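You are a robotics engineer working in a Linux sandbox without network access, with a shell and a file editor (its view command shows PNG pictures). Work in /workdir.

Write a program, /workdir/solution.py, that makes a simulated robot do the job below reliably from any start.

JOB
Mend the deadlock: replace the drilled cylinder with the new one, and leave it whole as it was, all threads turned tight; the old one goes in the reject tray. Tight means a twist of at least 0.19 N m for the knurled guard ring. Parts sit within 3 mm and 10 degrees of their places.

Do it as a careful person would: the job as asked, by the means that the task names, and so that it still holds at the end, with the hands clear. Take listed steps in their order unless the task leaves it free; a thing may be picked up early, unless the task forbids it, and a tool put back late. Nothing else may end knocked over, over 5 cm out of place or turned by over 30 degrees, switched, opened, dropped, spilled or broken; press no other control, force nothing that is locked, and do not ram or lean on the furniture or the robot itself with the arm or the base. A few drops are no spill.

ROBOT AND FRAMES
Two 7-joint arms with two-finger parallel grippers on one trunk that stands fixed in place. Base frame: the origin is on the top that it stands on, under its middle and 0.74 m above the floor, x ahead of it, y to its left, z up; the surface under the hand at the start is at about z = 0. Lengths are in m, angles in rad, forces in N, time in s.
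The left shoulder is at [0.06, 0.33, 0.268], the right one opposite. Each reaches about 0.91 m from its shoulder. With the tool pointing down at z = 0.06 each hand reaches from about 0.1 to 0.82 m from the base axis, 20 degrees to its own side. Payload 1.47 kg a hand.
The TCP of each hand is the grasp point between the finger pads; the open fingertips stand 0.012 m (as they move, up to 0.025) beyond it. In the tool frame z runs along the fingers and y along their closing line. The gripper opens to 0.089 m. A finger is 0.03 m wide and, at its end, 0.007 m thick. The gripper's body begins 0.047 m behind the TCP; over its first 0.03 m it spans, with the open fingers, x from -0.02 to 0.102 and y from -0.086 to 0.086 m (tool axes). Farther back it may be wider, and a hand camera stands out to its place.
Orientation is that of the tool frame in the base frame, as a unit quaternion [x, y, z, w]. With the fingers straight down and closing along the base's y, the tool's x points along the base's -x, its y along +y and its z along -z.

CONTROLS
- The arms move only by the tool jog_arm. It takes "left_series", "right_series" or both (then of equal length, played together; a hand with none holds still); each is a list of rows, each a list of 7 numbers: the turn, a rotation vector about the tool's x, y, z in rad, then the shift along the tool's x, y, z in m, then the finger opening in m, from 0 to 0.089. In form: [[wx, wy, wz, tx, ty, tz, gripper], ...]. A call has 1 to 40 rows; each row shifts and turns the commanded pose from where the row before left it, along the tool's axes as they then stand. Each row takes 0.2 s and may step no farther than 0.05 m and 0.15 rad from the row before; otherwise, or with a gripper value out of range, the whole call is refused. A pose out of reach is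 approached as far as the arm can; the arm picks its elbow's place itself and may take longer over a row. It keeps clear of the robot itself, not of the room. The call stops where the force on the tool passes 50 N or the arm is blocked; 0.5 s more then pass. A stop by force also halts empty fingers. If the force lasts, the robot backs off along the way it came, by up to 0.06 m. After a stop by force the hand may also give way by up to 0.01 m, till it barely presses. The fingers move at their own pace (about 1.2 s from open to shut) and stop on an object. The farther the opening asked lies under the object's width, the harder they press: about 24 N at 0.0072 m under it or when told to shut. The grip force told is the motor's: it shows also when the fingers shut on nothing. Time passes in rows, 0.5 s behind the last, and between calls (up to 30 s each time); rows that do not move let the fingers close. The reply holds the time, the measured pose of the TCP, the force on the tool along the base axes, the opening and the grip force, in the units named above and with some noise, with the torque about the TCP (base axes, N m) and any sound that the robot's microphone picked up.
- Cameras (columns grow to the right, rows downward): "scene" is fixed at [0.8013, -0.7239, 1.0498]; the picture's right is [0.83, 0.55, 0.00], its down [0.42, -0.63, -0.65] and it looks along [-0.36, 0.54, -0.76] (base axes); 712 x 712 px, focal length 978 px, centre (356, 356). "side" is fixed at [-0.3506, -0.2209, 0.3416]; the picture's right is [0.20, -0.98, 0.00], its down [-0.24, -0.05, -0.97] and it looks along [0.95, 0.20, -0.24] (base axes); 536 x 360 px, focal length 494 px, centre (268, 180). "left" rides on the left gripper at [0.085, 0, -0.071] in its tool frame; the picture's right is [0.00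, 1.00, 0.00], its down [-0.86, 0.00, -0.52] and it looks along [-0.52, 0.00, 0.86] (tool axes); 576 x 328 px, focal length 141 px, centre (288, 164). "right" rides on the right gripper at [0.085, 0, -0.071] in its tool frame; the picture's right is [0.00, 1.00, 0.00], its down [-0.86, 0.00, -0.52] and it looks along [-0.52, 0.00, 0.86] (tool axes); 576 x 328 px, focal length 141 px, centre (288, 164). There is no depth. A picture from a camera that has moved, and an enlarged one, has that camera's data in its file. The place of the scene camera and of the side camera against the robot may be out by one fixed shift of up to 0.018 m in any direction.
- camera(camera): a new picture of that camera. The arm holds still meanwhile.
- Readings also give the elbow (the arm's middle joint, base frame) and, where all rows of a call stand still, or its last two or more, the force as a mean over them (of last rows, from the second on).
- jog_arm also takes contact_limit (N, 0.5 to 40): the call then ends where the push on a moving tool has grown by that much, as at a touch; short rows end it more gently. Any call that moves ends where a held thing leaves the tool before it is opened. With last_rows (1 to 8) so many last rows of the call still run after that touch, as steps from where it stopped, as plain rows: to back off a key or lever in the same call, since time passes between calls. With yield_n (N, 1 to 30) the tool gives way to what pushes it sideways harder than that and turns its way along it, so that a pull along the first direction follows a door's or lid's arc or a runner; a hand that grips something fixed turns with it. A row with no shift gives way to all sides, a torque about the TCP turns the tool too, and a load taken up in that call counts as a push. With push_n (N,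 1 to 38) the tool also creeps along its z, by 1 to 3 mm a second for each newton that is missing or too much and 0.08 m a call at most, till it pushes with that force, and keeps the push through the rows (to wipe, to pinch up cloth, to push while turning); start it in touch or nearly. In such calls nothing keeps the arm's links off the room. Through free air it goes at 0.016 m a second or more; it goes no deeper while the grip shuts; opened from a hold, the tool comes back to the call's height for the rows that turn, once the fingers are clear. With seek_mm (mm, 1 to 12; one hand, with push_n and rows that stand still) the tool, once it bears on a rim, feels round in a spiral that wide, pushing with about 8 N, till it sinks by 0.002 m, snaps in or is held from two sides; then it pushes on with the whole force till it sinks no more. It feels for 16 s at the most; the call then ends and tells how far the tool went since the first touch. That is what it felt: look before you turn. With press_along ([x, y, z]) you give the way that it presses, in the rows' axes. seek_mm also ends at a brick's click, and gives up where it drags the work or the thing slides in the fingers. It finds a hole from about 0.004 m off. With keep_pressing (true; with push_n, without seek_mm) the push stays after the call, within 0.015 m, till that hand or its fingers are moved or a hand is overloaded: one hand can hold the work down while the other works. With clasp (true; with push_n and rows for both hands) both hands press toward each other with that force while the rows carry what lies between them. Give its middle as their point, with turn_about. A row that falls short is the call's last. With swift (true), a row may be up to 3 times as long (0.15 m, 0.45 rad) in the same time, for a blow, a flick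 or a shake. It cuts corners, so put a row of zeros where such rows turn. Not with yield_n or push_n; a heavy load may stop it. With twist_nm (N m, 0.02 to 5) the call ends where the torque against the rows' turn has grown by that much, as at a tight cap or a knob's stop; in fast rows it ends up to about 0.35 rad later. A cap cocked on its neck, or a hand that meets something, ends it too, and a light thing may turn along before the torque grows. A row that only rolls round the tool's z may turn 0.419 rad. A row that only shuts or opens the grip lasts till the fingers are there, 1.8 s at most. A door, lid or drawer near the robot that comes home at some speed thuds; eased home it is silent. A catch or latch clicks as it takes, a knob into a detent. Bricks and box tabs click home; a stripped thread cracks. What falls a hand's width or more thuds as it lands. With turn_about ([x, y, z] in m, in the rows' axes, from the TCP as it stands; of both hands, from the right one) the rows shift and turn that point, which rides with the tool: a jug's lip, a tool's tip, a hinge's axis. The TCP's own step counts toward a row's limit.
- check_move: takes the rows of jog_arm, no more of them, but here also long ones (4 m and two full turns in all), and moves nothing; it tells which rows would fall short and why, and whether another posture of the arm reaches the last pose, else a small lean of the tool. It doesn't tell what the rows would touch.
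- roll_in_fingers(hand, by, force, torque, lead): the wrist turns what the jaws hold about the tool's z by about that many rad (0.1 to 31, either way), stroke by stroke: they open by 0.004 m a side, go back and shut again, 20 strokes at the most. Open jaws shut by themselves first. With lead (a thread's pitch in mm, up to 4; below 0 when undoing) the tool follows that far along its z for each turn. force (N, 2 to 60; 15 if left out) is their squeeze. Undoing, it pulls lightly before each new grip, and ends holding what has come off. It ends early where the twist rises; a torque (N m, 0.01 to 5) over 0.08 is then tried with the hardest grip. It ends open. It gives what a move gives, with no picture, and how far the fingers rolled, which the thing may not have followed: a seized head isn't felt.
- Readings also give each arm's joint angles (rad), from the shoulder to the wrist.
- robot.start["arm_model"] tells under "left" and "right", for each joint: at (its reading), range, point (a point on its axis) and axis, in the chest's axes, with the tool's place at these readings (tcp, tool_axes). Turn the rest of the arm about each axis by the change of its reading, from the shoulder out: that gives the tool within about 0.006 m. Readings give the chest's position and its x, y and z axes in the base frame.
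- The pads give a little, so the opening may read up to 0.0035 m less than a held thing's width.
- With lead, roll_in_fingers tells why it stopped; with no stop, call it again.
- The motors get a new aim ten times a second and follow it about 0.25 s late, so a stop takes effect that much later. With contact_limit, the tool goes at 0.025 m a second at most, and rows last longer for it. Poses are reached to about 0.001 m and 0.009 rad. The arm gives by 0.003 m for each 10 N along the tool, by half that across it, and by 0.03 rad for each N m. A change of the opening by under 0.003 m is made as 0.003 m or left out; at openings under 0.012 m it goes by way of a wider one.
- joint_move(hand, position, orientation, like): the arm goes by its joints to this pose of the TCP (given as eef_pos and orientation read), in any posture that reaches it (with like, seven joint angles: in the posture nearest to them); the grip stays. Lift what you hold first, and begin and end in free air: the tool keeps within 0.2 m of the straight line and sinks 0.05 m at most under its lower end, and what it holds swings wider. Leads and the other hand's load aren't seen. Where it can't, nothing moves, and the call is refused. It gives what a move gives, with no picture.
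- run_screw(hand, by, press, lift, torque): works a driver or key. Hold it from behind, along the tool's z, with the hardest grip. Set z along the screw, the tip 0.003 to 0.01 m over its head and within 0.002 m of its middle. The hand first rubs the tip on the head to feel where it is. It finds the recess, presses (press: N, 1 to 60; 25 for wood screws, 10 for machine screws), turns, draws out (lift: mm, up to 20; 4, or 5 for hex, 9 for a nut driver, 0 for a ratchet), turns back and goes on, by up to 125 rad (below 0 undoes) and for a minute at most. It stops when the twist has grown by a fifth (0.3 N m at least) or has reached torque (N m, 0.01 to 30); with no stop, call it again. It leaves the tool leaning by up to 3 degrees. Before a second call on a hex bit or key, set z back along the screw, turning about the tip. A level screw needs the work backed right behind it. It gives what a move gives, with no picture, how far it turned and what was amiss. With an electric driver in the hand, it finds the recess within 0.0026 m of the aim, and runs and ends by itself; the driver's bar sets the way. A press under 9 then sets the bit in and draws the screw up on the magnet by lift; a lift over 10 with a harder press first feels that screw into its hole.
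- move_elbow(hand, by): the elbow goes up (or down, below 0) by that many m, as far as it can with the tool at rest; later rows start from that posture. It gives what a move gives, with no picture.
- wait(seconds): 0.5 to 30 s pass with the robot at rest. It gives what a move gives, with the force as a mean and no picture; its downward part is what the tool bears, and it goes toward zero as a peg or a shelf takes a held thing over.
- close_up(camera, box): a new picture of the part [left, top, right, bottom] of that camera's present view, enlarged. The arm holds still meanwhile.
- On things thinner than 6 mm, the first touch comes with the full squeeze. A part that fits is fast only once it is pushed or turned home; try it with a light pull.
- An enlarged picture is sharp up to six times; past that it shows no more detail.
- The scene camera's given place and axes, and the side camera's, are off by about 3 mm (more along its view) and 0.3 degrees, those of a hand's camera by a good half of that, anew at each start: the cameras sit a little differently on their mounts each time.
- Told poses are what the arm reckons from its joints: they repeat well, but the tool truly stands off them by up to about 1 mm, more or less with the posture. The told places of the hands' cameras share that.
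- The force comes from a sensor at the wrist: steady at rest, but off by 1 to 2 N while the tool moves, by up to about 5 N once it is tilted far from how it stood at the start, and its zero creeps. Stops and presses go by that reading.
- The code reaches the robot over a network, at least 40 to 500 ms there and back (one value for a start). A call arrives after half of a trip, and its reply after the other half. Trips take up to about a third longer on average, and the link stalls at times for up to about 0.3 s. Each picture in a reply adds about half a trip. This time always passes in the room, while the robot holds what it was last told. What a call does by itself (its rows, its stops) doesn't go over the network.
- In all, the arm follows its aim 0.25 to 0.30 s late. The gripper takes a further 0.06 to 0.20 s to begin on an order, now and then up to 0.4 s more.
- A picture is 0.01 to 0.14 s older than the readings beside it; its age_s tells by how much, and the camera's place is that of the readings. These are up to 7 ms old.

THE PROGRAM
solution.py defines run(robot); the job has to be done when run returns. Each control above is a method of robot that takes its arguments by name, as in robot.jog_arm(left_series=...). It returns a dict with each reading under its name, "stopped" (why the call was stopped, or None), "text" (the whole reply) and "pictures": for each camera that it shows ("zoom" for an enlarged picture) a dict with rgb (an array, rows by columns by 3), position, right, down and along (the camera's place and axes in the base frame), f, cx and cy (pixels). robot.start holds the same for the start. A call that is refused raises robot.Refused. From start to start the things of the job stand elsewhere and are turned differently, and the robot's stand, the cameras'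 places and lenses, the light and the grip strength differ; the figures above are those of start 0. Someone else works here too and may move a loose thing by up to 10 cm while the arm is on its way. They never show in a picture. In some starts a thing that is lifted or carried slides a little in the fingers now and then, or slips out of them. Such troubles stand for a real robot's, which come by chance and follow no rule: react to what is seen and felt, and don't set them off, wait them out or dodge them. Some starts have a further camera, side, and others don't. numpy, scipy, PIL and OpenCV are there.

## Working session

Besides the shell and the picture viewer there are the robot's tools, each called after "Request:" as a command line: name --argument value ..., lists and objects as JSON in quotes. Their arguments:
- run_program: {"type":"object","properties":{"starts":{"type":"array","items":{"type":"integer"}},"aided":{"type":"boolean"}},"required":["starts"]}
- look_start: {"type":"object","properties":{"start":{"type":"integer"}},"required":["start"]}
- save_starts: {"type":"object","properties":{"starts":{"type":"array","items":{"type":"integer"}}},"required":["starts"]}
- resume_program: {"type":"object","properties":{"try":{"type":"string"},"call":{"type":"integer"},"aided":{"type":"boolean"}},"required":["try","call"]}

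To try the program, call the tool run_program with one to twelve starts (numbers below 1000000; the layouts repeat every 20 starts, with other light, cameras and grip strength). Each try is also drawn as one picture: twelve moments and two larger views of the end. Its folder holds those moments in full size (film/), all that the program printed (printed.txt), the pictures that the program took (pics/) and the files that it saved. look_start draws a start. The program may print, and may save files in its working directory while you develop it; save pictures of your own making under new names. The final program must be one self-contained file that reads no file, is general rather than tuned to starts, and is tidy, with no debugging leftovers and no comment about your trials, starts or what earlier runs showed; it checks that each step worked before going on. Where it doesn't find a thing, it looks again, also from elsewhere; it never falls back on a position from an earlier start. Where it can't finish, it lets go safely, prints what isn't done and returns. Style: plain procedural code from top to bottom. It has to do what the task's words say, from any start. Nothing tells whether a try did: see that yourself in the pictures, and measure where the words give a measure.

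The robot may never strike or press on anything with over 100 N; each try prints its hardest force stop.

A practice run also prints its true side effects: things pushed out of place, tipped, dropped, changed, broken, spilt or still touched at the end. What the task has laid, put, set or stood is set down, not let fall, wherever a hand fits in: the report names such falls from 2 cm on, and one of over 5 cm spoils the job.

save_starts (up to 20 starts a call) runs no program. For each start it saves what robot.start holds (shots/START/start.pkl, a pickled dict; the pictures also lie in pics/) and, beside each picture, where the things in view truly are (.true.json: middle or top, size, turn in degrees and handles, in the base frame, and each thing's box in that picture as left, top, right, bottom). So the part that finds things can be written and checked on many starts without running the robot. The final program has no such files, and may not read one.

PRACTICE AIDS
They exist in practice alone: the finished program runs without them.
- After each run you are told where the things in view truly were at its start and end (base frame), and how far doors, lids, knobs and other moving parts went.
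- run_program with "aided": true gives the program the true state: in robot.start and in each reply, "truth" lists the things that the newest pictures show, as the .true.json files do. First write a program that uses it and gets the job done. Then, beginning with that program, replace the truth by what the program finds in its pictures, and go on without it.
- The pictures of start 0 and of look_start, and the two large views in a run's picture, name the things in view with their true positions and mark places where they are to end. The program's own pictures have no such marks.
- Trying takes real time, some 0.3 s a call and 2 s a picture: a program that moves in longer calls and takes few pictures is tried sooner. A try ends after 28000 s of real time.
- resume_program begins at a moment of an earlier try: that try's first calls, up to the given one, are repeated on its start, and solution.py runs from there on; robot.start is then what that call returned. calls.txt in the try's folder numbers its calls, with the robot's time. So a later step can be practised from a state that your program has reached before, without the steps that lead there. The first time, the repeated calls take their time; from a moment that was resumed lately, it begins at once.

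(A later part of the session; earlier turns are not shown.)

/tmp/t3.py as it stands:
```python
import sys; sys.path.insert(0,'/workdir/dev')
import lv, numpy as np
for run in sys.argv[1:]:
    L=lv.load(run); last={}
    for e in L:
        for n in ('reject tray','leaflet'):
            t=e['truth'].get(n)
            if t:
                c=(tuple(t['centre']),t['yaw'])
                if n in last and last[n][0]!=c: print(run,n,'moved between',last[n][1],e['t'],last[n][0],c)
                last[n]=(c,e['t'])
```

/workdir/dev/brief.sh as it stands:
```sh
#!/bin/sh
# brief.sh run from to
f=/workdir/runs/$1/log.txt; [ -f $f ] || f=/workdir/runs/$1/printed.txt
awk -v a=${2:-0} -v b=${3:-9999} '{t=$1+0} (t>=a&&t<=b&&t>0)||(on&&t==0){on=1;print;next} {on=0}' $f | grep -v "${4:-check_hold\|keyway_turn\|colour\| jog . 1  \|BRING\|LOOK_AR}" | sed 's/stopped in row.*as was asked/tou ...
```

```bash
cd /workdir; dev/brief.sh 015_start22 0 9999 | grep -v "jog r . {'contact_limit': 8}" | cut -c1-170 | head -120; python /tmp/t3.py 015_start22
```

```text
 16.0 fit find_lock lock s=0.69 [ 283.1 -212.8 0. ] dir -44.9 tilt 90.0 
 16.0 fit find_leaflet leaflet s=0.55 [ 381.4 -147.4 0. ] dir -48.0 tilt 90.0 ERR [ -71.6 -65.4 -133. ] yaw -48.0 tilt 0
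 16.0 fit spot_tray reject tray s=0.45 [139.6 -73.7 0. ] dir 135.1 tilt 90.0 ERR [ 1.6 0.3 -15. ] yaw -45.0 tilt 0
 16.0 fit spot_part new cylinder s=0.57 [ 359. -337.2 26.1] dir 91.2 tilt 23.5 ERR [-1.5 -5.6 6.1] yaw -19.0 tilt 0
 25.3 fit calibrate guard ring s=0.69 [ 284.9 -212.2 57.1] dir 0.0 tilt 0.0 ERR [ 1.9 -0.2 -1.9] yaw -45.0 tilt 0
 29.1 fit calibrate guard ring s=0.69 [ 282.9 -213.5 57.4] dir 0.0 tilt 0.0 ERR [-0.1 -1.5 -1.6] yaw -45.0 tilt 0
 33.1 fit calibrate guard ring s=0.63 [ 282.5 -210.9 57.3] dir 0.0 tilt 0.0 ERR [-0.5 1.1 -1.7] yaw -45.0 tilt 0
 33.1 calibrate [ 283.4 -212.2 0. ] -44.87 cam [ 1.2 -0.9 -1.7] tint 0.11
 43.5 fit study new cylinder s=0.63 [ 360.9 -331.9 20.3] dir 51.3 tilt 0.3 ERR [ 0.4 -0.3 0.3] yaw -19.0 tilt 0
 43.5 plan_grip [ 283.4 -212.2 77.1] wrist 2.10 lean 0.00 cost 0
 47.4 fit glance guard ring s=0.69 [ 283.3 -212.3 58.9] dir 0.0 tilt 0.0 ERR [ 0.3 -0.3 -0.1] yaw -45.0 tilt 0
 47.4 PICK guard ring bench
 101.7 jog r 2 {'contact_limit': 20} [ 283.5 -211.7 112.7] F [0.3, 0.0, -2.1] Tz 0.01 w 0.0549 26.1 q [-0.106, 0.82, -2.32] 
 101.7 SET_DOWN guard ring bench
 101.7 plan_release [ 433.4 -387.2 25.2] wrist 2.20 lean 0.00
 108.2 jog r 10 {'contact_limit': 3} [ 433.6 -385.9 25.8] F [0.3, 0.3, -2.0] Tz 0.01 w 0.0549 26.2 q [0.131, 0.431, -2.297] touch
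 110.9 plan_grip [ 434.1 -386.2 25.2] wrist 2.20 lean 0.00 cost 0
 112.6 fit glance guard ring s=0.54 [ 434.3 -386.5 14.1] dir 0.0 tilt 0.0 ERR [ 0.3 -0.5 -0.9] yaw -78.0 tilt 0
 112.6 READY guard ring bench after 69 s
 112.6 plan_grip [ 283.4 -212.2 79.1] wrist 2.20 lean 0.00 cost 2
 114.8 fit glance collar s=0.60 [ 283.8 -212.4 60. ] dir 0.0 tilt 0.0 ERR [ 0.8 -0.4 -1. ] yaw -45.0 tilt 0
 114.8 PICK collar bench
 114.8 plan_grip [ 283.8 -212.4 79.1] wrist 2.20 lean 0.00 cost 2
 118.6 jog r 8 {'contact_limit': 6} [ 284.1 -212.4 79.4] F [0.3, 0.1, -0.2] Tz 0.02 w 0.054 0.0 q [-0.086, 0.66, -2.143] 
 122.3 jog r 2 {'contact_limit': 20} [ 283.6 -212.6 112.7] F [0.2, -0.1, -0.6] Tz 0.01 w 0.0387 25.7 q [-0.087, 0.815, -2.135] 
 122.3 SET_DOWN collar bench
 122.3 plan_release [ 333.4 -412.2 26.7] wrist 2.20 lean -0.01
 128.5 jog r 11 {'contact_limit': 3} [ 334.3 -411.4 25.3] F [0.3, 0.3, -0.6] Tz 0.01 w 0.0384 25.6 q [-0.187, 0.353, -2.061] touch
 131.4 plan_grip [ 335. -411.3 26.1] wrist 2.20 lean 0.00 cost 0
 133.0 fit glance collar s=0.66 [ 334.3 -411.1 7.6] dir 0.0 tilt 0.0 ERR [ 0.3 -0.1 -0.4] yaw -87.0 tilt 0
 133.0 READY collar bench after 20 s
 133.0 plan_grip [ 283.4 -212.2 80.4] wrist 2.20 lean 0.00 cost 2
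 135.3 fit glance drilled cylinder s=0.59 [ 282.8 -212.2 51.5] dir 0.0 tilt 0.0 ERR [-0.2 -0.2 1.5] yaw -45.0 tilt 0
 135.3 PICK drilled cylinder tray
 135.3 plan_grip [ 282.8 -212.2 81.5] wrist 2.20 lean 0.00 cost 2
 138.9 jog r 7 {'contact_limit': 6} [ 282.5 -212.2 81.8] F [0.4, 0.2, 0.1] Tz 0.01 w 0.0476 0.0 q [-0.106, 0.67, -2.128] 
 142.4 jog r 2 {'contact_limit': 20} [ 282.7 -211.9 119.5] F [0.4, 0.5, -2.0] Tz 0.01 w 0.0293 25.9 q [-0.099, 0.848, -2.126] 
 142.4 SET_DOWN drilled cylinder tray
 142.4 plan_release [139.5 -83.7 54.4] wrist 2.20 lean 0.00
 144.8 DROP drilled cylinder [-129.6 9.2 20. ]
the drilled cylinder was let slip; trying again
 147.0 plan_grip [ 198.1 -114.2 50. ] wrist 0.40 lean 0.00 cost 1
 150.5 fit glance drilled cylinder s=0.19 [217.5 -91.6 20.9] dir 0.0 tilt 0.0 ERR [ 3.5 15.4 6.9] yaw 143.0 tilt 90
 163.1 fit spot_part drilled cylinder s=0.40 [ 282.4 -203. 57.1] dir -21.7 tilt 136.1 ERR [ 68.4 -96. 43.1] yaw 143.0 tilt 90
 177.7 fit study drilled cylinder s=0.32 [ 283.3 -213.3 56.9] dir 90.0 tilt 67.6 ERR [ 69.3 -106.3 42.9] yaw 143.0 tilt 90
 177.7 fit spot_part drilled cylinder s=0.37 [ 211.4 -106. 19.6] dir 47.6 tilt 84.4 ERR [-2.6 1. 5.6] yaw 143.0 tilt 90
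 194.2 fit study drilled cylinder s=0.31 [ 215.8 -107.9 17.2] dir 53.2 tilt 88.9 ERR [ 1.8 -0.9 3.2] yaw 143.0 tilt 90
 206.4 fit spot_part drilled cylinder s=0.76 [ 284.3 -212.6 32.7] dir 167.7 tilt 3.5 ERR [ 70.3 -105.6 18.7] yaw 143.0 tilt 90
 206.4 plan_grip [ 284.3 -212.6 80.2] wrist 2.10 lean 0.00 cost 2
 217.1 fit glance drilled cylinder s=0.38 [ 282.9 -212. 45.9] dir 0.0 tilt 0.0 ERR [ 68.9 -105. 31.9] yaw 143.0 tilt 90
 226.5 fit study drilled cylinder s=0.38 [ 283.3 -212.6 27. ] dir 91.2 tilt 1.8 ERR [ 69.3 -105.6 13. ] yaw 143.0 tilt 90
 226.5 fit spot_tray reject tray s=0.39 [135.2 -71.3 0. ] dir 136.1 tilt 90.0 ERR [ 0.2 0.7 -15. ] yaw -43.0 tilt 0
 226.5 PICK drilled cylinder tray
 226.5 plan_grip [ 283.3 -212.6 80.2] wrist -2.10 lean 0.00 cost 2
 233.0 jog r 7 {'contact_limit': 6} [ 282.3 -213. 79.7] F [0.4, 0.0, -0.1] Tz 0.01 w 0.0484 0.0 q [0.497, 0.73, 1.754] 
the fingers did not find the drilled cylinder; trying again
 236.7 plan_grip [ 283.3 -212.6 80.2] wrist -2.10 lean 0.00 cost 2
 238.1 fit glance drilled cylinder s=0.26 [ 282.5 -238.6 69.2] dir 0.0 tilt 0.0 ERR [ 68.5 -131.6 55.2] yaw 143.0 tilt 90
 248.3 fit spot_part drilled cylinder s=0.64 [ 283. -212.2 35. ] dir 0.0 tilt 1.3 ERR [ 69. -105.2 21. ] yaw 143.0 tilt 90
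 248.3 plan_grip [ 283. -212.2 80.2] wrist 2.10 lean 0.00 cost 2
 254.0 fit glance drilled cylinder s=0.26 [ 260.2 -198.4 70. ] dir 0.0 tilt 0.0 ERR [ 46.2 -91.4 56. ] yaw 143.0 tilt 90
 263.5 fit study drilled cylinder s=0.39 [ 282.8 -212.1 26.8] dir -19.3 tilt 2.1 ERR [ 68.8 -105.1 12.8] yaw 143.0 tilt 90
 263.5 fit spot_tray reject tray s=0.26 [191.2 -58.1 0. ] dir 35.5 tilt 90.0 ERR [ 56.2 13.9 -15. ] yaw -43.0 tilt 0
 278.2 fit spot_tray reject tray s=0.60 [135.2 -71.6 0. ] dir 136.4 tilt 90.0 ERR [ 0.2 0.4 -15. ] yaw -43.0 tilt 0
 278.2 PICK drilled cylinder tray
 278.2 plan_grip [ 282.8 -212.1 80.2] wrist 2.10 lean 0.00 cost 2
 283.9 jog r 8 {'contact_limit': 6} [ 283.1 -212.3 80.2] F [0.8, -0.1, -0.3] Tz 0.01 w 0.0484 0.1 q [-0.524, 0.735, -1.733] 
the fingers did not find the drilled cylinder; trying again
 287.6 plan_grip [ 282.8 -212.1 80.2] wrist 2.10 lean 0.00 cost 2
 288.9 fit glance drilled cylinder s=0.24 [ 263.7 -203. 70.1] dir 0.0 tilt 0.0 ERR [ 49.7 -96. 56.1] yaw 143.0 tilt 90
 299.0 fit spot_part drilled cylinder s=0.46 [ 282.4 -213.5 49.6] dir 37.9 tilt 21.6 ERR [ 68.4 -106.5 35.6] yaw 143.0 tilt 90
 299.0 plan_grip [ 290.7 -207.1 83.5] wrist 0.17 lean -0.30 cost 2
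 308.2 fit glance drilled cylinder s=0.28 [ 283.8 -211.8 57.8] dir 0.0 tilt 0.0 ERR [ 69.8 -104.8 43.8] yaw 143.0 tilt 90
 320.8 fit study drilled cylinder s=0.37 [ 281.8 -212.8 35.5] dir 20.7 tilt 9.7 ERR [ 67.8 -105.8 21.5] yaw 143.0 tilt 90
 320.8 PICK drilled cylinder tray
 320.8 plan_grip [ 281.8 -212.8 80.2] wrist -0.12 lean 0.00 cost 2
 328.8 jog r 8 {'contact_limit': 6} [ 282.2 -213.4 80.5] F [0.7, 0.0, -0.1] Tz 0.01 w 0.0476 0.1 q [0.017, 0.663, 0.11] 
the fingers did not find the drilled cylinder; trying again
 332.5 plan_grip [ 281.8 -212.8 80.2] wrist -0.12 lean 0.00 cost 2
 333.8 fit glance drilled cylinder s=0.35 [ 283.9 -211.6 46. ] dir 0.0 tilt 0.0 ERR [ 69.9 -104.6 32. ] yaw 143.0 tilt 90
 346.7 fit spot_part drilled cylinder s=0.67 [ 283.2 -212.2 34. ] dir -45.8 tilt 0.2 ERR [ 69.2 -105.2 20. ] yaw 143.0 tilt 90
 346.7 plan_grip [ 283.2 -212.2 80.2] wrist 2.10 lean 0.00 cost 2
 352.1 fit glance drilled cylinder s=0.26 [ 260.5 -198.3 70.2] dir 0.0 tilt 0.0 ERR [ 46.5 -91.3 56.2] yaw 143.0 tilt 90
 361.3 fit study drilled cylinder s=0.40 [ 283.3 -213. 27. ] dir 73.4 tilt 2.9 ERR [ 69.3 -106. 13. ] yaw 143.0 tilt 90
 361.3 fit spot_tray reject tray s=0.27 [ 34.9 -56.7 0. ] dir 137.1 tilt 90.0 ERR [-100.1 15.3 -15. ] yaw -43.0 tilt 0
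 375.4 fit spot_tray reject tray s=0.62 [135.7 -71.6 0. ] dir 136.8 tilt 90.0 ERR [ 0.7 0.4 -15. ] yaw -43.0 tilt 0
 375.4 PICK drilled cylinder tray
 375.4 plan_grip [ 283.3 -213. 80.2] wrist 2.10 lean 0.00 cost 2
 381.1 jog r 8 {'contact_limit': 6} [ 283. -212.7 80.6] F [0.4, 0.1, -0.3] Tz 0.02 w 0.048 0.0 q [-0.599, 0.768, -1.672] 
the fingers did not find the drilled cylinder; trying again
 384.9 plan_grip [ 283.3 -213. 80.2] wrist 2.10 lean 0.00 cost 2
 386.2 fit glance drilled cylinder s=0.36 [ 283. -211.6 46. ] dir 0.0 tilt 0.0 ERR [ 69. -104.6 32. ] yaw 143.0 tilt 90
 396.5 fit spot_part drilled cylinder s=0.62 [ 284.6 -212.5 35.2] dir 168.0 tilt 4.5 ERR [ 70.6 -105.5 21.2] yaw 143.0 tilt 90
 396.5 plan_grip [ 284.6 -212.5 80.2] wrist -2.10 lean 0.00 cost 2
 402.7 fit glance drilled cylinder s=0.34 [ 283.8 -212.6 45.4] dir 0.0 tilt 0.0 ERR [ 69.8 -105.6 31.4] yaw 143.0 tilt 90
 412.1 fit study drilled cylinder s=0.40 [ 283. -212.6 27.1] dir 38.6 tilt 2.2 ERR [ 69. -105.6 13.1] yaw 143.0 tilt 90
 412.1 fit spot_tray reject tray s=0.21 [222. -93.8 0. ] dir 42.7 tilt 90.0 ERR [ 87. -21.8 -15. ] yaw -43.0 tilt 0
 426.3 fit spot_tray reject tray s=0.61 [135.7 -71.6 0. ] dir 137.1 tilt 90.0 ERR [ 0.7 0.4 -15. ] yaw -43.0 tilt 0
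 426.3 PICK drilled cylinder tray
 426.3 plan_grip [ 283. -212.6 80.2] wrist -2.10 lean 0.00 cost 2
 431.7 jog r 7 {'contact_limit': 6} [ 283.1 -212.6 80.4] F [0.5, 0.1, -0.2] Tz 0.01 w 0.0484 0.2 q [0.579, 0.759, 1.688] 
the fingers did not find the drilled cylinder; trying again
 435.4 plan_grip [ 283. -212.6 80.2] wrist -2.10 lean 0.00 cost 2
 436.7 fit glance drilled cylinder s=0.25 [ 280.3 -234.3 70.5] dir 0.0 tilt 0.0 ERR [ 66.3 -127.3 56.5] yaw 143.0 tilt 90
 446.9 fit spot_part drilled cylinder s=0.64 [ 282.7 -208.8 31.1] dir -80.7 tilt 7.7 ERR [ 68.7 -101.8 17.1] yaw 143.0 tilt 90
 446.9 plan_grip [ 282.7 -208.8 80.2] wrist 2.10 lean 0.00 cost 2
 453.2 fit glance drilled cylinder s=0.26 [ 263.1 -202.4 70.2] dir 0.0 tilt 0.0 ERR [ 49.1 -95.4 56.2] yaw 143.0 tilt 90
 462.9 fit study drilled cylinder s=0.47 [ 279. -210.1 31.3] dir -18.7 tilt 9.2 ERR [ 65. -103.1 17.3] yaw 143.0 tilt 90
 462.9 fit spot_tray reject tray s=0.43 [135. -72.1 0. ] dir 136.8 tilt 90.0 ERR [ -0. -0.1 -15. ] yaw -43.0 tilt 0
 462.9 PICK drilled cylinder tray
 462.9 plan_grip [ 269.1 -206.8 82.7] wrist -0.86 lean 0.20 cost 2
 470.2 jog r 7 {'contact_limit': 6} [ 268.9 -206. 82.9] F [0.0, -0.5, -0.6] Tz 0.02 w 0.048 0.0 q [0.194, 0.592, 0.866] 
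the fingers did not find the drilled cylinder; trying again
 486.1 fit spot_part drilled cylinder s=0.37 [ 216.6 -109.1 18.1] dir 55.0 tilt 90.0 ERR [ 2.6 -2.1 4.1] yaw 143.0 tilt 90
 499.5 fit study drilled cylinder s=0.32 [ 215.6 -107.8 16.4] dir 52.6 tilt 88.9 ERR [ 1.6 -0.8 2.4] yaw 143.0 tilt 90
 499.5 fit spot_part drilled cylinder s=0.33 [ 212.9 -101.4 20.7] dir 37.5 tilt 73.0 ERR [-1.1 5.6 6.7] yaw 143.0 tilt 90
 513.2 fit study drilled cylinder s=0.30 [ 215.4 -107.4 17.2] dir 53.9 tilt 88.3 ERR [ 1.4 -0.4 3.2] yaw 143.0 tilt 90
 527.0 fit spot_part drilled cylinder s=0.55 [ 360.5 -331.7 20.2] dir 163.3 tilt 0.6 ERR [ 146.5 -224.7 6.2] yaw 143.0 tilt 90
 527.0 plan_grip [ 360.5 -331.7 50.2] wrist -1.30 lean 0.00 cost 1
 535.7 fit glance drilled cylinder s=0.58 [ 361.1 -331.3 20.2] dir 0.0 tilt 0.0 ERR [ 147.1 -224.3 6.2] yaw 143.0 tilt 90
015_start22 reject tray moved between 135.3 150.5 ((0.138, -0.074, 0.015), -45.0) ((0.135, -0.072, 0.015), -43.0)
015_start22 reject tray moved between 621.6 628.8 ((0.135, -0.072, 0.015), -43.0) ((0.135, -0.071, 0.015), -43.0)
015_start22 reject tray moved between 744.3 750.0 ((0.135, -0.071, 0.015), -43.0) ((0.135, -0.07, 0.015), -43.0)
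```

```bash
cd /workdir; dev/brief.sh 015_start22 527 9999 | grep -v "jog r . {'contact_limit': 8}" | cut -c1-170 | head -90
```

```text
 527.0 fit spot_part drilled cylinder s=0.55 [ 360.5 -331.7 20.2] dir 163.3 tilt 0.6 ERR [ 146.5 -224.7 6.2] yaw 143.0 tilt 90
 527.0 plan_grip [ 360.5 -331.7 50.2] wrist -1.30 lean 0.00 cost 1
 535.7 fit glance drilled cylinder s=0.58 [ 361.1 -331.3 20.2] dir 0.0 tilt 0.0 ERR [ 147.1 -224.3 6.2] yaw 143.0 tilt 90
 546.2 fit study drilled cylinder s=0.64 [ 361. -331.7 20.7] dir 0.0 tilt 0.0 ERR [ 147. -224.7 6.7] yaw 143.0 tilt 90
 546.2 fit spot_part drilled cylinder s=0.40 [ 290.2 -281.7 58.3] dir -36.6 tilt 3.7 ERR [ 76.2 -174.7 44.3] yaw 143.0 tilt 90
 546.2 plan_grip [ 290.2 -281.7 88.3] wrist 2.10 lean 0.00 cost 0
 555.3 fit glance drilled cylinder s=0.22 [ 286.7 -281.2 52.9] dir 0.0 tilt 0.0 ERR [ 72.7 -174.2 38.9] yaw 143.0 tilt 90
 564.8 fit study drilled cylinder s=0.26 [ 290. -291.1 56.7] dir 45.0 tilt 89.6 ERR [ 76. -184.1 42.7] yaw 143.0 tilt 90
 578.8 fit spot_part drilled cylinder s=0.46 [ 432.9 -384.8 18.2] dir 155.2 tilt 41.7 ERR [ 218.9 -277.8 4.2] yaw 143.0 tilt 90
 600.5 fit study drilled cylinder s=0.37 [ 433.8 -385.3 21.9] dir 112.9 tilt 35.1 ERR [ 219.8 -278.3 7.9] yaw 143.0 tilt 90
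 600.5 fit spot_tray reject tray s=0.35 [160.6 -98.6 0. ] dir 133.6 tilt 90.0 ERR [ 25.6 -26.6 -15. ] yaw -43.0 tilt 0
 600.5 PICK drilled cylinder tray
 600.5 plan_grip [ 433.8 -385.3 33.9] wrist -1.02 lean 0.00 cost 51
 600.5 plan_grip [ 432.4 -378.9 31.6] wrist -1.22 lean 0.60 cost 7
 610.6 jog r 17 {'contact_limit': 6} [ 432.2 -378.7 32.4] F [-0.1, -0.6, -1.3] Tz 0.01 w 0.0636 0.0 q [-1.094, 0.649, 2.417] 
 613.7 SET_DOWN drilled cylinder tray
 613.7 plan_release [160.8 -98.6 52.9] wrist -1.20 lean 0.00
 619.3 fit spot_tray reject tray s=0.45 [134.9 -71.6 0. ] dir 137.1 tilt 90.0 ERR [ -0.1 0.4 -15. ] yaw -43.0 tilt 0
 619.3 plan_release [135.1 -71.6 52.9] wrist -1.20 lean 0.00
 621.6 fit spot_tray reject tray s=0.56 [135.7 -71.6 0. ] dir 137.5 tilt 90.0 ERR [ 0.7 0.4 -15. ] yaw -43.0 tilt 0
 624.9 jog r 10 {'contact_limit': 3} [135.3 -71.6 50.7] F [-0.1, 0.2, -2.5] Tz 0.01 w 0.0564 25.2 q [-0.01, 0.49, 1.213] touch
 627.3 plan_grip [135.2 -71.7 58.7] wrist -1.20 lean 0.00 cost 0
 628.8 fit glance drilled cylinder s=0.29 [120.5 -74.5 18.5] dir 0.0 tilt 0.0 ERR [-93.5 32.5 4.5] yaw 143.0 tilt 90
 640.1 fit spot_part drilled cylinder s=0.32 [146.4 -70.5 18.8] dir 49.7 tilt 79.0 ERR [-67.6 36.5 4.8] yaw 143.0 tilt 90
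 655.2 fit study drilled cylinder s=0.26 [133.9 -68. 18.5] dir 146.3 tilt 85.7 ERR [-80.1 39. 4.5] yaw 143.0 tilt 90
 655.2 fit spot_part drilled cylinder s=0.38 [130.1 -75.4 16.7] dir 21.7 tilt 18.9 ERR [-83.9 31.6 2.7] yaw 143.0 tilt 90
 655.2 plan_grip [131.6 -74.8 32.6] wrist -0.92 lean -0.10 cost 0
 665.4 fit glance drilled cylinder s=0.25 [156.6 -57.8 52.1] dir 0.0 tilt 0.0 ERR [-57.4 49.2 38.1] yaw 143.0 tilt 90
 677.2 fit study drilled cylinder s=0.33 [143.9 -71.2 18.5] dir 15.1 tilt 83.6 ERR [-70.1 35.8 4.5] yaw 143.0 tilt 90
 689.8 fit spot_part drilled cylinder s=0.39 [ 83.2 -65.1 10.8] dir 135.0 tilt 86.3 ERR [-130.8 41.9 -3.2] yaw 143.0 tilt 90
 709.1 fit study drilled cylinder s=0.31 [ 78.1 -65.8 24.2] dir 137.7 tilt 79.2 ERR [-135.9 41.2 10.2] yaw 143.0 tilt 90
 709.1 fit spot_part drilled cylinder s=0.36 [ 213.6 -103.6 18.3] dir 51.1 tilt 76.8 ERR [-0.4 3.4 4.3] yaw 143.0 tilt 90
 729.5 fit study drilled cylinder s=0.35 [ 215.4 -107.6 17.2] dir 52.6 tilt 88.9 ERR [ 1.4 -0.6 3.2] yaw 143.0 tilt 90
 729.5 fit spot_tray reject tray s=0.51 [134.7 -70.2 0. ] dir 137.1 tilt 90.0 ERR [ -0.3 0.8 -15. ] yaw -43.0 tilt 0
 729.5 PICK drilled cylinder tray
 729.5 plan_grip [ 215.4 -107.6 29.2] wrist -0.04 lean 0.00 cost 48
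 729.5 plan_grip [ 215.4 -107.6 27.5] wrist -1.80 lean 0.00 cost 2
 737.9 jog r 18 {'contact_limit': 6} [ 216.4 -107. 26.7] F [-0.2, 0.0, -0.8] Tz 0.01 w 0.0628 0.1 q [0.019, 0.368, 1.787] 
 741.1 SET_DOWN drilled cylinder tray
 741.1 plan_release [135.1 -70. 28.5] wrist -1.00 lean 0.00
 744.3 fit spot_tray reject tray s=0.59 [135.6 -70.9 0. ] dir 137.2 tilt 90.0 ERR [ 0.6 0.1 -15. ] yaw -43.0 tilt 0
 746.2 jog r 10 {'contact_limit': 3} [135.8 -69.4 60. ] F [-0.3, 0.3, -1.9] Tz 0.01 w 0.04 25.7 q [0.012, 0.534, 0.993] touch
 747.1 jog r 8 {'contact_limit': 6} [135.7 -69.4 60.3] F [-0.2, 0.0, -2.6] Tz 0.0 w 0.04 25.8 q [0.014, 0.536, 0.991] touch
something lay under the drilled cylinder; trying again
 748.1 SET_DOWN drilled cylinder tray
 748.1 plan_release [156. -70.9 28.5] wrist -1.20 lean 0.00
 750.0 fit spot_tray reject tray s=0.47 [135.8 -70.4 0. ] dir 136.8 tilt 90.0 ERR [ 0.8 -0.4 -15. ] yaw -43.0 tilt 0
 752.2 jog r 12 {'contact_limit': 3} [156.2 -70.9 59.9] F [-0.2, 0.3, -2.3] Tz 0.01 w 0.04 25.5 q [0.035, 0.527, 1.166] touch
 754.6 plan_grip [155.8 -70.9 48.9] wrist 0.30 lean 0.00 cost 52
 757.5 fit glance drilled cylinder s=0.23 [156.3 -76.9 42. ] dir 0.0 tilt 0.0 ERR [ 2.3 -5.9 -5. ] yaw -179.0 tilt 90
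 770.0 fit spot_part drilled cylinder s=0.34 [191.8 -69.1 23.2] dir 138.8 tilt 80.5 ERR [ 37.8 1.9 -23.8] yaw -179.0 tilt 90
 783.3 fit study drilled cylinder s=0.26 [190. -71.1 30.2] dir 137.3 tilt 69.1 ERR [ 36. -0.1 -16.8] yaw -179.0 tilt 90
 783.3 fit spot_part drilled cylinder s=0.34 [ 139.2 -125.3 24.5] dir 136.5 tilt 80.5 ERR [-14.8 -54.3 -22.5] yaw -179.0 tilt 90
 799.5 fit study drilled cylinder s=0.29 [ 139.2 -124.6 27.8] dir 135.7 tilt 70.5 ERR [-14.8 -53.6 -19.2] yaw -179.0 tilt 90
 811.9 fit spot_part drilled cylinder s=0.44 [143.8 -71.7 15.9] dir -164.0 tilt 10.5 ERR [-10.2 -0.7 -31.1] yaw -179.0 tilt 90
 811.9 plan_grip [159.3 -67.3 35.1] wrist 2.21 lean 0.70 cost 66
 821.3 fit glance drilled cylinder s=0.29 [141.3 -59.9 19.9] dir 0.0 tilt 0.0 ERR [-12.7 11.1 -27.1] yaw -179.0 tilt 90
 831.9 fit study drilled cylinder s=0.27 [146.9 -69.6 18.6] dir -167.6 tilt 22.4 ERR [ -7.1 1.4 -28.4] yaw -179.0 tilt 90
 831.9 fit spot_part drilled cylinder s=0.41 [265.5 3.6 11.6] dir 127.3 tilt 95.4 ERR [111.5 74.6 -35.4] yaw -179.0 tilt 90
 850.0 fit study drilled cylinder s=0.29 [276. -0.7 20.4] dir 120.2 tilt 96.0 ERR [122. 70.3 -26.6] yaw -179.0 tilt 90
 864.2 fit spot_part drilled cylinder s=0.83 [ 286.1 -215.1 32.4] dir 140.8 tilt 12.1 ERR [ 132.1 -144.1 -14.6] yaw -179.0 tilt 90
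 864.2 plan_grip [ 303. -228.9 84.1] wrist -1.08 lean -0.40 cost 1
 883.1 fit glance drilled cylinder s=0.31 [ 284.1 -212.3 55. ] dir 0.0 tilt 0.0 ERR [ 130.1 -141.3 8. ] yaw -179.0 tilt 90
 894.8 fit study drilled cylinder s=0.39 [ 283.4 -216.2 29.6] dir 85.9 tilt 9.0 ERR [ 129.4 -145.2 -17.4] yaw -179.0 tilt 90
 894.8 fit spot_tray reject tray s=0.19 [220.7 -92.1 0. ] dir 44.5 tilt 90.0 ERR [ 85.7 -22.1 -15. ] yaw -43.0 tilt 0
 908.9 fit spot_tray reject tray s=0.62 [136.1 -69.5 0. ] dir 137.1 tilt 90.0 ERR [ 1.1 0.5 -15. ] yaw -43.0 tilt 0
 908.9 PICK drilled cylinder tray
 908.9 plan_grip [ 283.4 -216.2 80.2] wrist -2.11 lean 0.00 cost 2
 914.6 jog r 7 {'contact_limit': 6} [ 283.7 -215.6 80.1] F [-0.3, 0.3, 0.0] Tz 0.01 w 0.048 0.0 q [0.686, 0.813, 1.628] 
the fingers did not find the drilled cylinder; trying again
 918.4 plan_grip [ 283.4 -216.2 80.2] wrist -2.11 lean 0.00 cost 2
 919.7 fit glance drilled cylinder s=0.27 [ 282.1 -239.8 69.7] dir 0.0 tilt 0.0 ERR [ 128.1 -168.8 22.7] yaw -179.0 tilt 90
 929.9 fit spot_part drilled cylinder s=0.64 [ 287.3 -213.1 30.6] dir 165.5 tilt 8.8 ERR [ 133.3 -142.1 -16.4] yaw -179.0 tilt 90
 929.9 plan_grip [ 287.3 -213.1 80.2] wrist -0.73 lean 0.00 cost 2
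 941.0 fit glance drilled cylinder s=0.37 [ 284. -212.4 45.2] dir 0.0 tilt 0.0 ERR [ 130. -141.4 -1.8] yaw -179.0 tilt 90
 952.5 fit study drilled cylinder s=0.43 [ 288.2 -212.1 30.8] dir 179.2 tilt 8.9 ERR [ 134.2 -141.1 -16.2] yaw -179.0 tilt 90
 952.5 fit spot_tray reject tray s=0.18 [222.1 -80. 0. ] dir 131.4 tilt 90.0 ERR [ 87.1 -10. -15. ] yaw -43.0 tilt 0
 966.4 fit spot_tray reject tray s=0.62 [135.6 -70.2 0. ] dir 137.1 tilt 90.0 ERR [ 0.6 -0.2 -15. ] yaw -43.0 tilt 0
 966.4 PICK drilled cylinder tray
 966.4 plan_grip [ 304.5 -212.3 83.5] wrist -0.46 lean -0.30 cost 1
 973.3 jog r 7 {'contact_limit': 6} [ 304.5 -211.9 83.6] F [0.0, 1.0, -0.5] Tz 0.06 w 0.0484 0.0 q [0.284, 0.963, 0.166] 
the fingers did not find the drilled cylinder; trying again
 990.4 fit spot_part drilled cylinder s=0.65 [ 282.7 -211.1 34.4] dir -54.5 tilt 3.4 ERR [ 128.7 -140.1 -12.6] yaw -179.0 tilt 90
 990.4 plan_grip [ 282.7 -211.1 80.2] wrist 2.10 lean 0.00 cost 2
 996.9 fit glance drilled cylinder s=0.26 [ 262.8 -202.7 70.3] dir 0.0 tilt 0.0 ERR [ 108.8 -131.7 23.3] yaw -179.0 tilt 90
1006.4 fit study drilled cylinder s=0.41 [ 282.9 -212.3 27.2] dir 2.2 tilt 1.3 ERR [ 128.9 -141.3 -19.8] yaw -179.0 tilt 90
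1006.4 fit spot_tray reject tray s=0.31 [211.6 -85.9 0. ] dir 40.9 tilt 90.0 ERR [ 76.6 -15.9 -15. ] yaw -43.0 tilt 0
1006.4 PICK drilled cylinder tray
1006.4 plan_grip [ 282.9 -212.3 80.2] wrist -2.10 lean 0.00 cost 2
1012.2 jog r 7 {'contact_limit': 6} [ 282.7 -211.8 80.5] F [0.0, 0.4, -0.2] Tz 0.01 w 0.0484 0.0 q [0.784, 0.874, 1.538] 
```

```bash
cd /workdir; dev/brief.sh 015_start31 150 9999 | grep -v "jog . . {'contact_limit': 8}" | cut -c1-170 | head -130
```

```text
 152.1 jog l 2 {'contact_limit': 20} [250.9 150. 112.8] F [0.3, 0.4, -0.9] Tz 0.0 w 0.0385 28.0 q [0.091, 0.799, 2.033] 
 152.1 SET_DOWN collar bench
 152.1 plan_release [125.5 99.6 26. ] wrist 2.00 lean -0.00
 158.2 jog l 11 {'contact_limit': 3} [125.7 98.9 25.9] F [-0.5, 1.5, 2.7] Tz 0.0 w 0.0385 27.6 q [0.234, 0.382, 1.85] touch
 161.1 plan_grip [126.2 98.9 26.1] wrist 2.00 lean 0.00 cost 0
 162.9 fit glance collar s=0.61 [126.4 99.6 8.6] dir 0.0 tilt 0.0 ERR [ 0.4 -0.4 0.6] yaw -126.0 tilt 0
 162.9 READY collar bench after 24 s
 162.9 plan_grip [250.7 149.7 80.4] wrist 2.00 lean 0.00 cost 2
 164.9 fit glance drilled cylinder s=0.62 [251.3 150.3 51.2] dir 0.0 tilt 0.0 ERR [0.8 0.3 1.2] yaw -90.0 tilt 0
 164.9 PICK drilled cylinder tray
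 164.9 plan_grip [251.3 150.3 81.2] wrist 2.00 lean 0.00 cost 2
 168.9 jog l 7 {'contact_limit': 6} [252.3 151.2 81.8] F [0.1, 0.6, 0.4] Tz -0.01 w 0.0479 0.1 q [0.086, 0.653, 1.937] 
 172.8 jog l 2 {'contact_limit': 20} [251.5 151.1 120. ] F [0.4, 0.3, -2.0] Tz 0.0 w 0.0292 27.8 q [0.082, 0.826, 1.941] 
 172.8 SET_DOWN drilled cylinder tray
 172.8 plan_release [259.4 347.4 55. ] wrist 0.40 lean -0.05
 176.6 fit spot_tray reject tray s=0.44 [246.4 349.2 0. ] dir 89.5 tilt 90.0 ERR [ 1.4 -0.8 -15. ] yaw -90.0 tilt 0
 180.7 jog l 10 {'contact_limit': 3} [260. 346.8 55.9] F [0.3, 0.3, -0.9] Tz 0.0 w 0.0292 27.5 q [-0.487, 0.74, 0.688] touch
 183.2 plan_grip [260.9 345.7 53.9] wrist 0.30 lean -0.10 cost 0
 184.8 fit glance drilled cylinder s=0.71 [257.4 345.3 24.6] dir 0.0 tilt 0.0 ERR [0.4 0.4 0.6] yaw -136.0 tilt 0
 184.8 fit spot_tray reject tray s=0.57 [247.3 350.4 0. ] dir 89.2 tilt 90.0 ERR [ 1.3 0.4 -15. ] yaw -90.0 tilt 0
 184.8 READY drilled cylinder tray after 22 s
 184.8 plan_grip [160.5 -41.9 50. ] wrist 0.00 lean 0.00 cost 0
 190.2 fit glance new cylinder s=0.59 [161.3 -41.5 20.9] dir 0.0 tilt 0.0 ERR [ 0.7 -0.1 0.9] yaw 106.0 tilt 0
 190.2 PICK new cylinder lock
 190.2 plan_grip [161.2 -41. 50. ] wrist 0.00 lean 0.00 cost 0
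 195.6 jog l 13 {'contact_limit': 6} [160.4 -40.6 50.5] F [0.0, 0.6, 0.1] Tz 0.0 w 0.0479 0.1 q [-0.003, 0.513, 0.007] 
 198.4 INSERT new cylinder
 202.7 DROP new cylinder [26.8 -2.6 64. ]
the new cylinder was let slip; trying again
 204.8 plan_grip [247.9 122.9 94. ] wrist 1.90 lean 0.00 cost 0
 206.4 fit glance new cylinder s=0.38 [251.1 150.3 50.8] dir 0.0 tilt 0.0 ERR [35.1 30.3 -7.2] yaw -145.0 tilt 90
 217.3 fit spot_part new cylinder s=0.52 [218.1 120.9 59.2] dir 125.5 tilt 89.4 ERR [2.1 0.9 1.2] yaw -145.0 tilt 90
 230.1 fit study new cylinder s=0.59 [218.1 120.9 59.5] dir 124.8 tilt 89.4 ERR [2.1 0.9 1.5] yaw -145.0 tilt 90
 230.1 PICK new cylinder lock
 230.1 plan_grip [216.5 123.2 73.7] wrist -0.04 lean 0.20 cost 46
 230.1 plan_grip [215.5 116.9 74.8] wrist 1.92 lean 0.30 cost 2
 236.8 jog l 9 {'contact_limit': 6} [216.2 116.8 75.3] F [0.4, 0.6, 0.2] Tz -0.02 w 0.0637 0.1 q [-0.307, 0.78, 2.314] 
 239.8 SET_DOWN new cylinder bench
 239.8 plan_release [152.9 3.5 30.6] wrist -0.81 lean 0.29
 249.3 jog l 11 {'contact_limit': 3} [153.5 4. 31.9] F [0.5, 0.8, -2.3] Tz 0.02 w 0.0457 24.7 q [0.639, 0.188, -1.47] touch
 252.3 plan_grip [151.2 0.2 44.7] wrist 0.60 lean 0.00 cost 0
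 256.1 fit glance new cylinder s=0.25 [151.3 2.8 15.9] dir 0.0 tilt 0.0 ERR [-0.7 -0.2 1.9] yaw 43.0 tilt 90
 269.1 fit spot_part new cylinder s=0.53 [152.2 0.9 18. ] dir 132.8 tilt 88.9 ERR [ 0.2 -2.1 4. ] yaw 43.0 tilt 90
 281.8 fit study new cylinder s=0.44 [151.5 0.9 17.5] dir 133.5 tilt 87.8 ERR [-0.5 -2.1 3.5] yaw 43.0 tilt 90
 281.8 PICK new cylinder lock
 281.8 plan_grip [156.7 -4.6 31.4] wrist 0.48 lean -0.50 cost 2
 292.2 jog l 17 {'contact_limit': 6} [156.1 -3.4 31. ] F [0.2, 0.4, 0.1] Tz 0.02 w 0.0482 0.0 q [0.344, 1.077, 0.115] 
 294.9 INSERT new cylinder
 294.9 SET_DOWN new cylinder bench
 294.9 plan_release [163. -27.6 29.8] wrist -2.03 lean 0.95
 301.7 DROP new cylinder [176.7 -98.4 20. ]
the new cylinder was let slip; trying again
 303.8 plan_grip [150.9 -26.3 50. ] wrist 0.40 lean 0.00 cost 0
 309.9 fit glance new cylinder s=0.07 [167.9 -3.2 18.5] dir 0.0 tilt 0.0 ERR [-11.1 -45.2 3.5] yaw -143.0 tilt 90
 323.4 fit spot_part new cylinder s=0.41 [178.9 40.1 18. ] dir 126.6 tilt 92.7 ERR [-0.1 -1.9 3. ] yaw -143.0 tilt 90
 336.0 fit study new cylinder s=0.38 [179.1 40.5 17.7] dir 125.6 tilt 87.5 ERR [ 0.1 -1.5 2.7] yaw -143.0 tilt 90
 336.0 PICK new cylinder lock
 336.0 plan_grip [179.1 40.5 29.7] wrist 0.23 lean 0.00 cost 51
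 336.0 plan_grip [179.1 40.5 27.5] wrist 2.20 lean 0.00 cost 0
 343.9 jog l 18 {'contact_limit': 6} [179.4 40.5 27.3] F [0.0, 0.8, -0.2] Tz 0.01 w 0.0637 0.1 q [0.026, 0.379, 2.178] 
 347.2 SET_DOWN new cylinder bench
 347.2 plan_release [150.8 -0.2 25.1] wrist 2.00 lean -0.00
 351.5 jog l 11 {'contact_limit': 3} [150.9 -0.2 27.3] F [0.1, 0.6, -1.3] Tz -0.01 w 0.0457 26.0 q [-0.014, 0.401, 2.012] touch
 354.4 plan_grip [150.8 -0.3 45.4] wrist 2.00 lean 0.00 cost 0
 356.0 fit glance new cylinder s=0.23 [163.2 9.8 9. ] dir 0.0 tilt 0.0 ERR [ 1.2 5.8 -5. ] yaw -159.0 tilt 90
 366.9 fit spot_part new cylinder s=0.49 [161.5 2.9 17.8] dir 109.6 tilt 90.0 ERR [-0.5 -1.1 3.8] yaw -159.0 tilt 90
 378.8 fit study new cylinder s=0.42 [160.8 2.4 17.6] dir 112.1 tilt 88.2 ERR [-1.2 -1.6 3.6] yaw -159.0 tilt 90
 378.8 PICK new cylinder lock
 378.8 plan_grip [160.8 2.4 29.6] wrist 0.09 lean 0.00 cost 1
 388.2 jog l 17 {'contact_limit': 6} [161.4 2.8 28.9] F [0.9, 0.2, 0.3] Tz 0.0 w 0.0479 0.0 q [0.01, 0.419, 0.077] 
 390.9 INSERT new cylinder
 390.9 SET_DOWN new cylinder bench
 390.9 plan_release [176.1 -50. 25.8] wrist -1.20 lean 0.02
 393.0 DROP new cylinder [180.4 -79.6 14.5]
the new cylinder was let slip; trying again
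 406.5 fit study new cylinder s=0.51 [165.5 -18.4 17.5] dir 91.9 tilt 87.2 ERR [ 0.5 -0.4 3.5] yaw -177.0 tilt 90
 406.5 PICK new cylinder lock
 406.5 plan_grip [165.5 -18.4 29.5] wrist -0.26 lean 0.00 cost 1
 417.4 jog l 17 {'contact_limit': 6} [165.2 -18.7 29.9] F [0.8, 0.4, 0.6] Tz 0.01 w 0.0479 0.1 q [0.045, 0.424, -0.293] 
 420.2 INSERT new cylinder
 420.2 SET_DOWN new cylinder bench
 420.2 plan_release [175.8 -49.9 26.8] wrist -0.60 lean 0.05
 425.1 jog l 10 {'contact_limit': 3} [175.7 -49.6 30.7] F [0.3, 0.8, -1.3] Tz 0.01 w 0.0292 28.0 q [0.176, 0.394, -0.749] touch
 440.4 fit study new cylinder s=0.50 [177. -51. 17.8] dir 73.7 tilt 92.7 ERR [ 1. -0. 3.8] yaw 163.0 tilt 90
 440.4 PICK new cylinder lock
 440.4 plan_grip [181.1 -36.7 29.6] wrist -0.60 lean 0.90 cost 4
 453.5 jog l 18 {'contact_limit': 6} [180.9 -37.9 36. ] F [0.2, 0.4, 0.2] Tz 0.05 w 0.0482 0.0 q [2.079, 0.848, -2.723] stopped in row 18 (left hand): the force on the to
the fingers met something on their way to the new cylinder; trying again
 469.3 fit study new cylinder s=0.46 [177. -51.1 17.7] dir 73.6 tilt 93.8 ERR [ 1. -0.1 3.7] yaw 163.0 tilt 90
 469.3 PICK new cylinder lock
 469.3 plan_grip [174. -61.4 31.1] wrist -0.57 lean -0.40 cost 1
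 481.0 jog l 18 {'contact_limit': 6} [174.1 -61.4 29.5] F [0.6, 0.2, 0.0] Tz 0.01 w 0.0482 0.1 q [-0.291, 1.002, -0.269] 
 483.7 INSERT new cylinder
 483.7 SET_DOWN new cylinder bench
 483.7 plan_release [172.2 -61.3 25.7] wrist -0.58 lean -0.47
 488.7 jog l 12 {'contact_limit': 3} [172.6 -61.2 29.4] F [0.6, 0.7, -1.8] Tz 0.0 w 0.0292 28.2 q [-0.321, 1.084, -0.257] touch
 505.1 fit study new cylinder s=0.46 [177.5 -50.1 17.5] dir 74.0 tilt 92.7 ERR [ 0.5 -0.1 3.5] yaw 163.0 tilt 90
 505.1 PICK new cylinder lock
 505.1 plan_grip [174. -62.2 31.4] wrist -0.56 lean -0.50 cost 2
 517.8 jog l 18 {'contact_limit': 6} [173.7 -62.6 31.5] F [0.1, 0.0, 0.2] Tz -0.02 w 0.0479 0.0 q [-0.342, 1.155, -0.22] 
 520.7 INSERT new cylinder
 520.7 SET_DOWN new cylinder bench
 520.7 plan_release [171.6 -63.3 27.7] wrist -0.58 lean -0.56
 525.8 jog l 14 {'contact_limit': 3} [171.2 -63.4 30.6] F [0.6, 0.2, -1.3] Tz 0.0 w 0.0292 28.0 q [-0.374, 1.213, -0.211] touch
 542.4 fit study new cylinder s=0.53 [176.8 -51. 17.7] dir 72.6 tilt 92.7 ERR [0.8 0. 3.7] yaw 162.0 tilt 90
 542.4 PICK new cylinder lock
 542.4 plan_grip [173.6 -61.1 31.1] wrist -0.59 lean -0.40 cost 1
 554.0 jog l 17 {'contact_limit': 6} [173.2 -60.1 30.8] F [0.9, 0.4, -0.2] Tz 0.02 w 0.0475 0.1 q [-0.463, 1.045, -0.162] 
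 556.7 INSERT new cylinder
 556.7 SET_DOWN new cylinder bench
 556.7 plan_release [172.5 -60.5 27.2] wrist -0.59 lean -0.44
 561.3 jog l 11 {'contact_limit': 3} [171.1 -59.5 30.1] F [0.3, 0.4, -1.8] Tz -0.01 w 0.0292 28.0 q [-0.482, 1.108, -0.136] touch
 577.6 fit study new cylinder s=0.47 [176. -50. 17.7] dir 73.0 tilt 93.3 ERR [-0. -0. 3.7] yaw 162.0 tilt 90
 577.6 PICK new cylinder lock
 577.6 plan_grip [172.3 -61.9 31.4] wrist -0.58 lean -0.50 cost 2
 589.3 jog l 17 {'contact_limit': 6} [172.2 -60.8 31.8] F [0.6, 0.3, -0.2] Tz 0.01 w 0.0479 0.1 q [-0.525, 1.211, -0.099] 
 592.0 INSERT new cylinder
 592.0 SET_DOWN new cylinder bench
 592.0 plan_release [172. -62. 28.1] wrist -0.58 lean -0.56
 596.9 jog l 13 {'contact_limit': 3} [172.4 -62.3 31. ] F [0.1, 0.1, -1.7] Tz -0.02 w 0.0292 27.8 q [-0.536, 1.29, -0.086] touch
 613.3 fit study new cylinder s=0.48 [177.4 -50.9 17.6] dir 73.4 tilt 92.3 ERR [0.4 0.1 3.6] yaw 162.0 tilt 90
 613.3 PICK new cylinder lock
 613.3 plan_grip [174.3 -61.1 31.1] wrist -0.57 lean -0.40 cost 1
 625.1 jog l 17 {'contact_limit': 6} [174.9 -60.7 31.1] F [0.6, 0.2, -0.2] Tz 0.01 w 0.0482 0.1 q [-0.534, 1.087, -0.099] 
 627.8 INSERT new cylinder
 627.8 SET_DOWN new cylinder bench
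 627.8 plan_release [172.4 -60.7 27.7] wrist -0.58 lean -0.44
 632.7 jog l 12 {'contact_limit': 3} [172.2 -60.2 30.5] F [0.7, 0.7, -2.2] Tz 0.01 w 0.0292 27.5 q [-0.548, 1.138, -0.086] touch
 649.0 fit study new cylinder s=0.48 [176.4 -50.5 17.4] dir 73.4 tilt 93.1 ERR [ 0.4 -0.5 3.4] yaw 162.0 tilt 90
 649.0 PICK new cylinder lock
```

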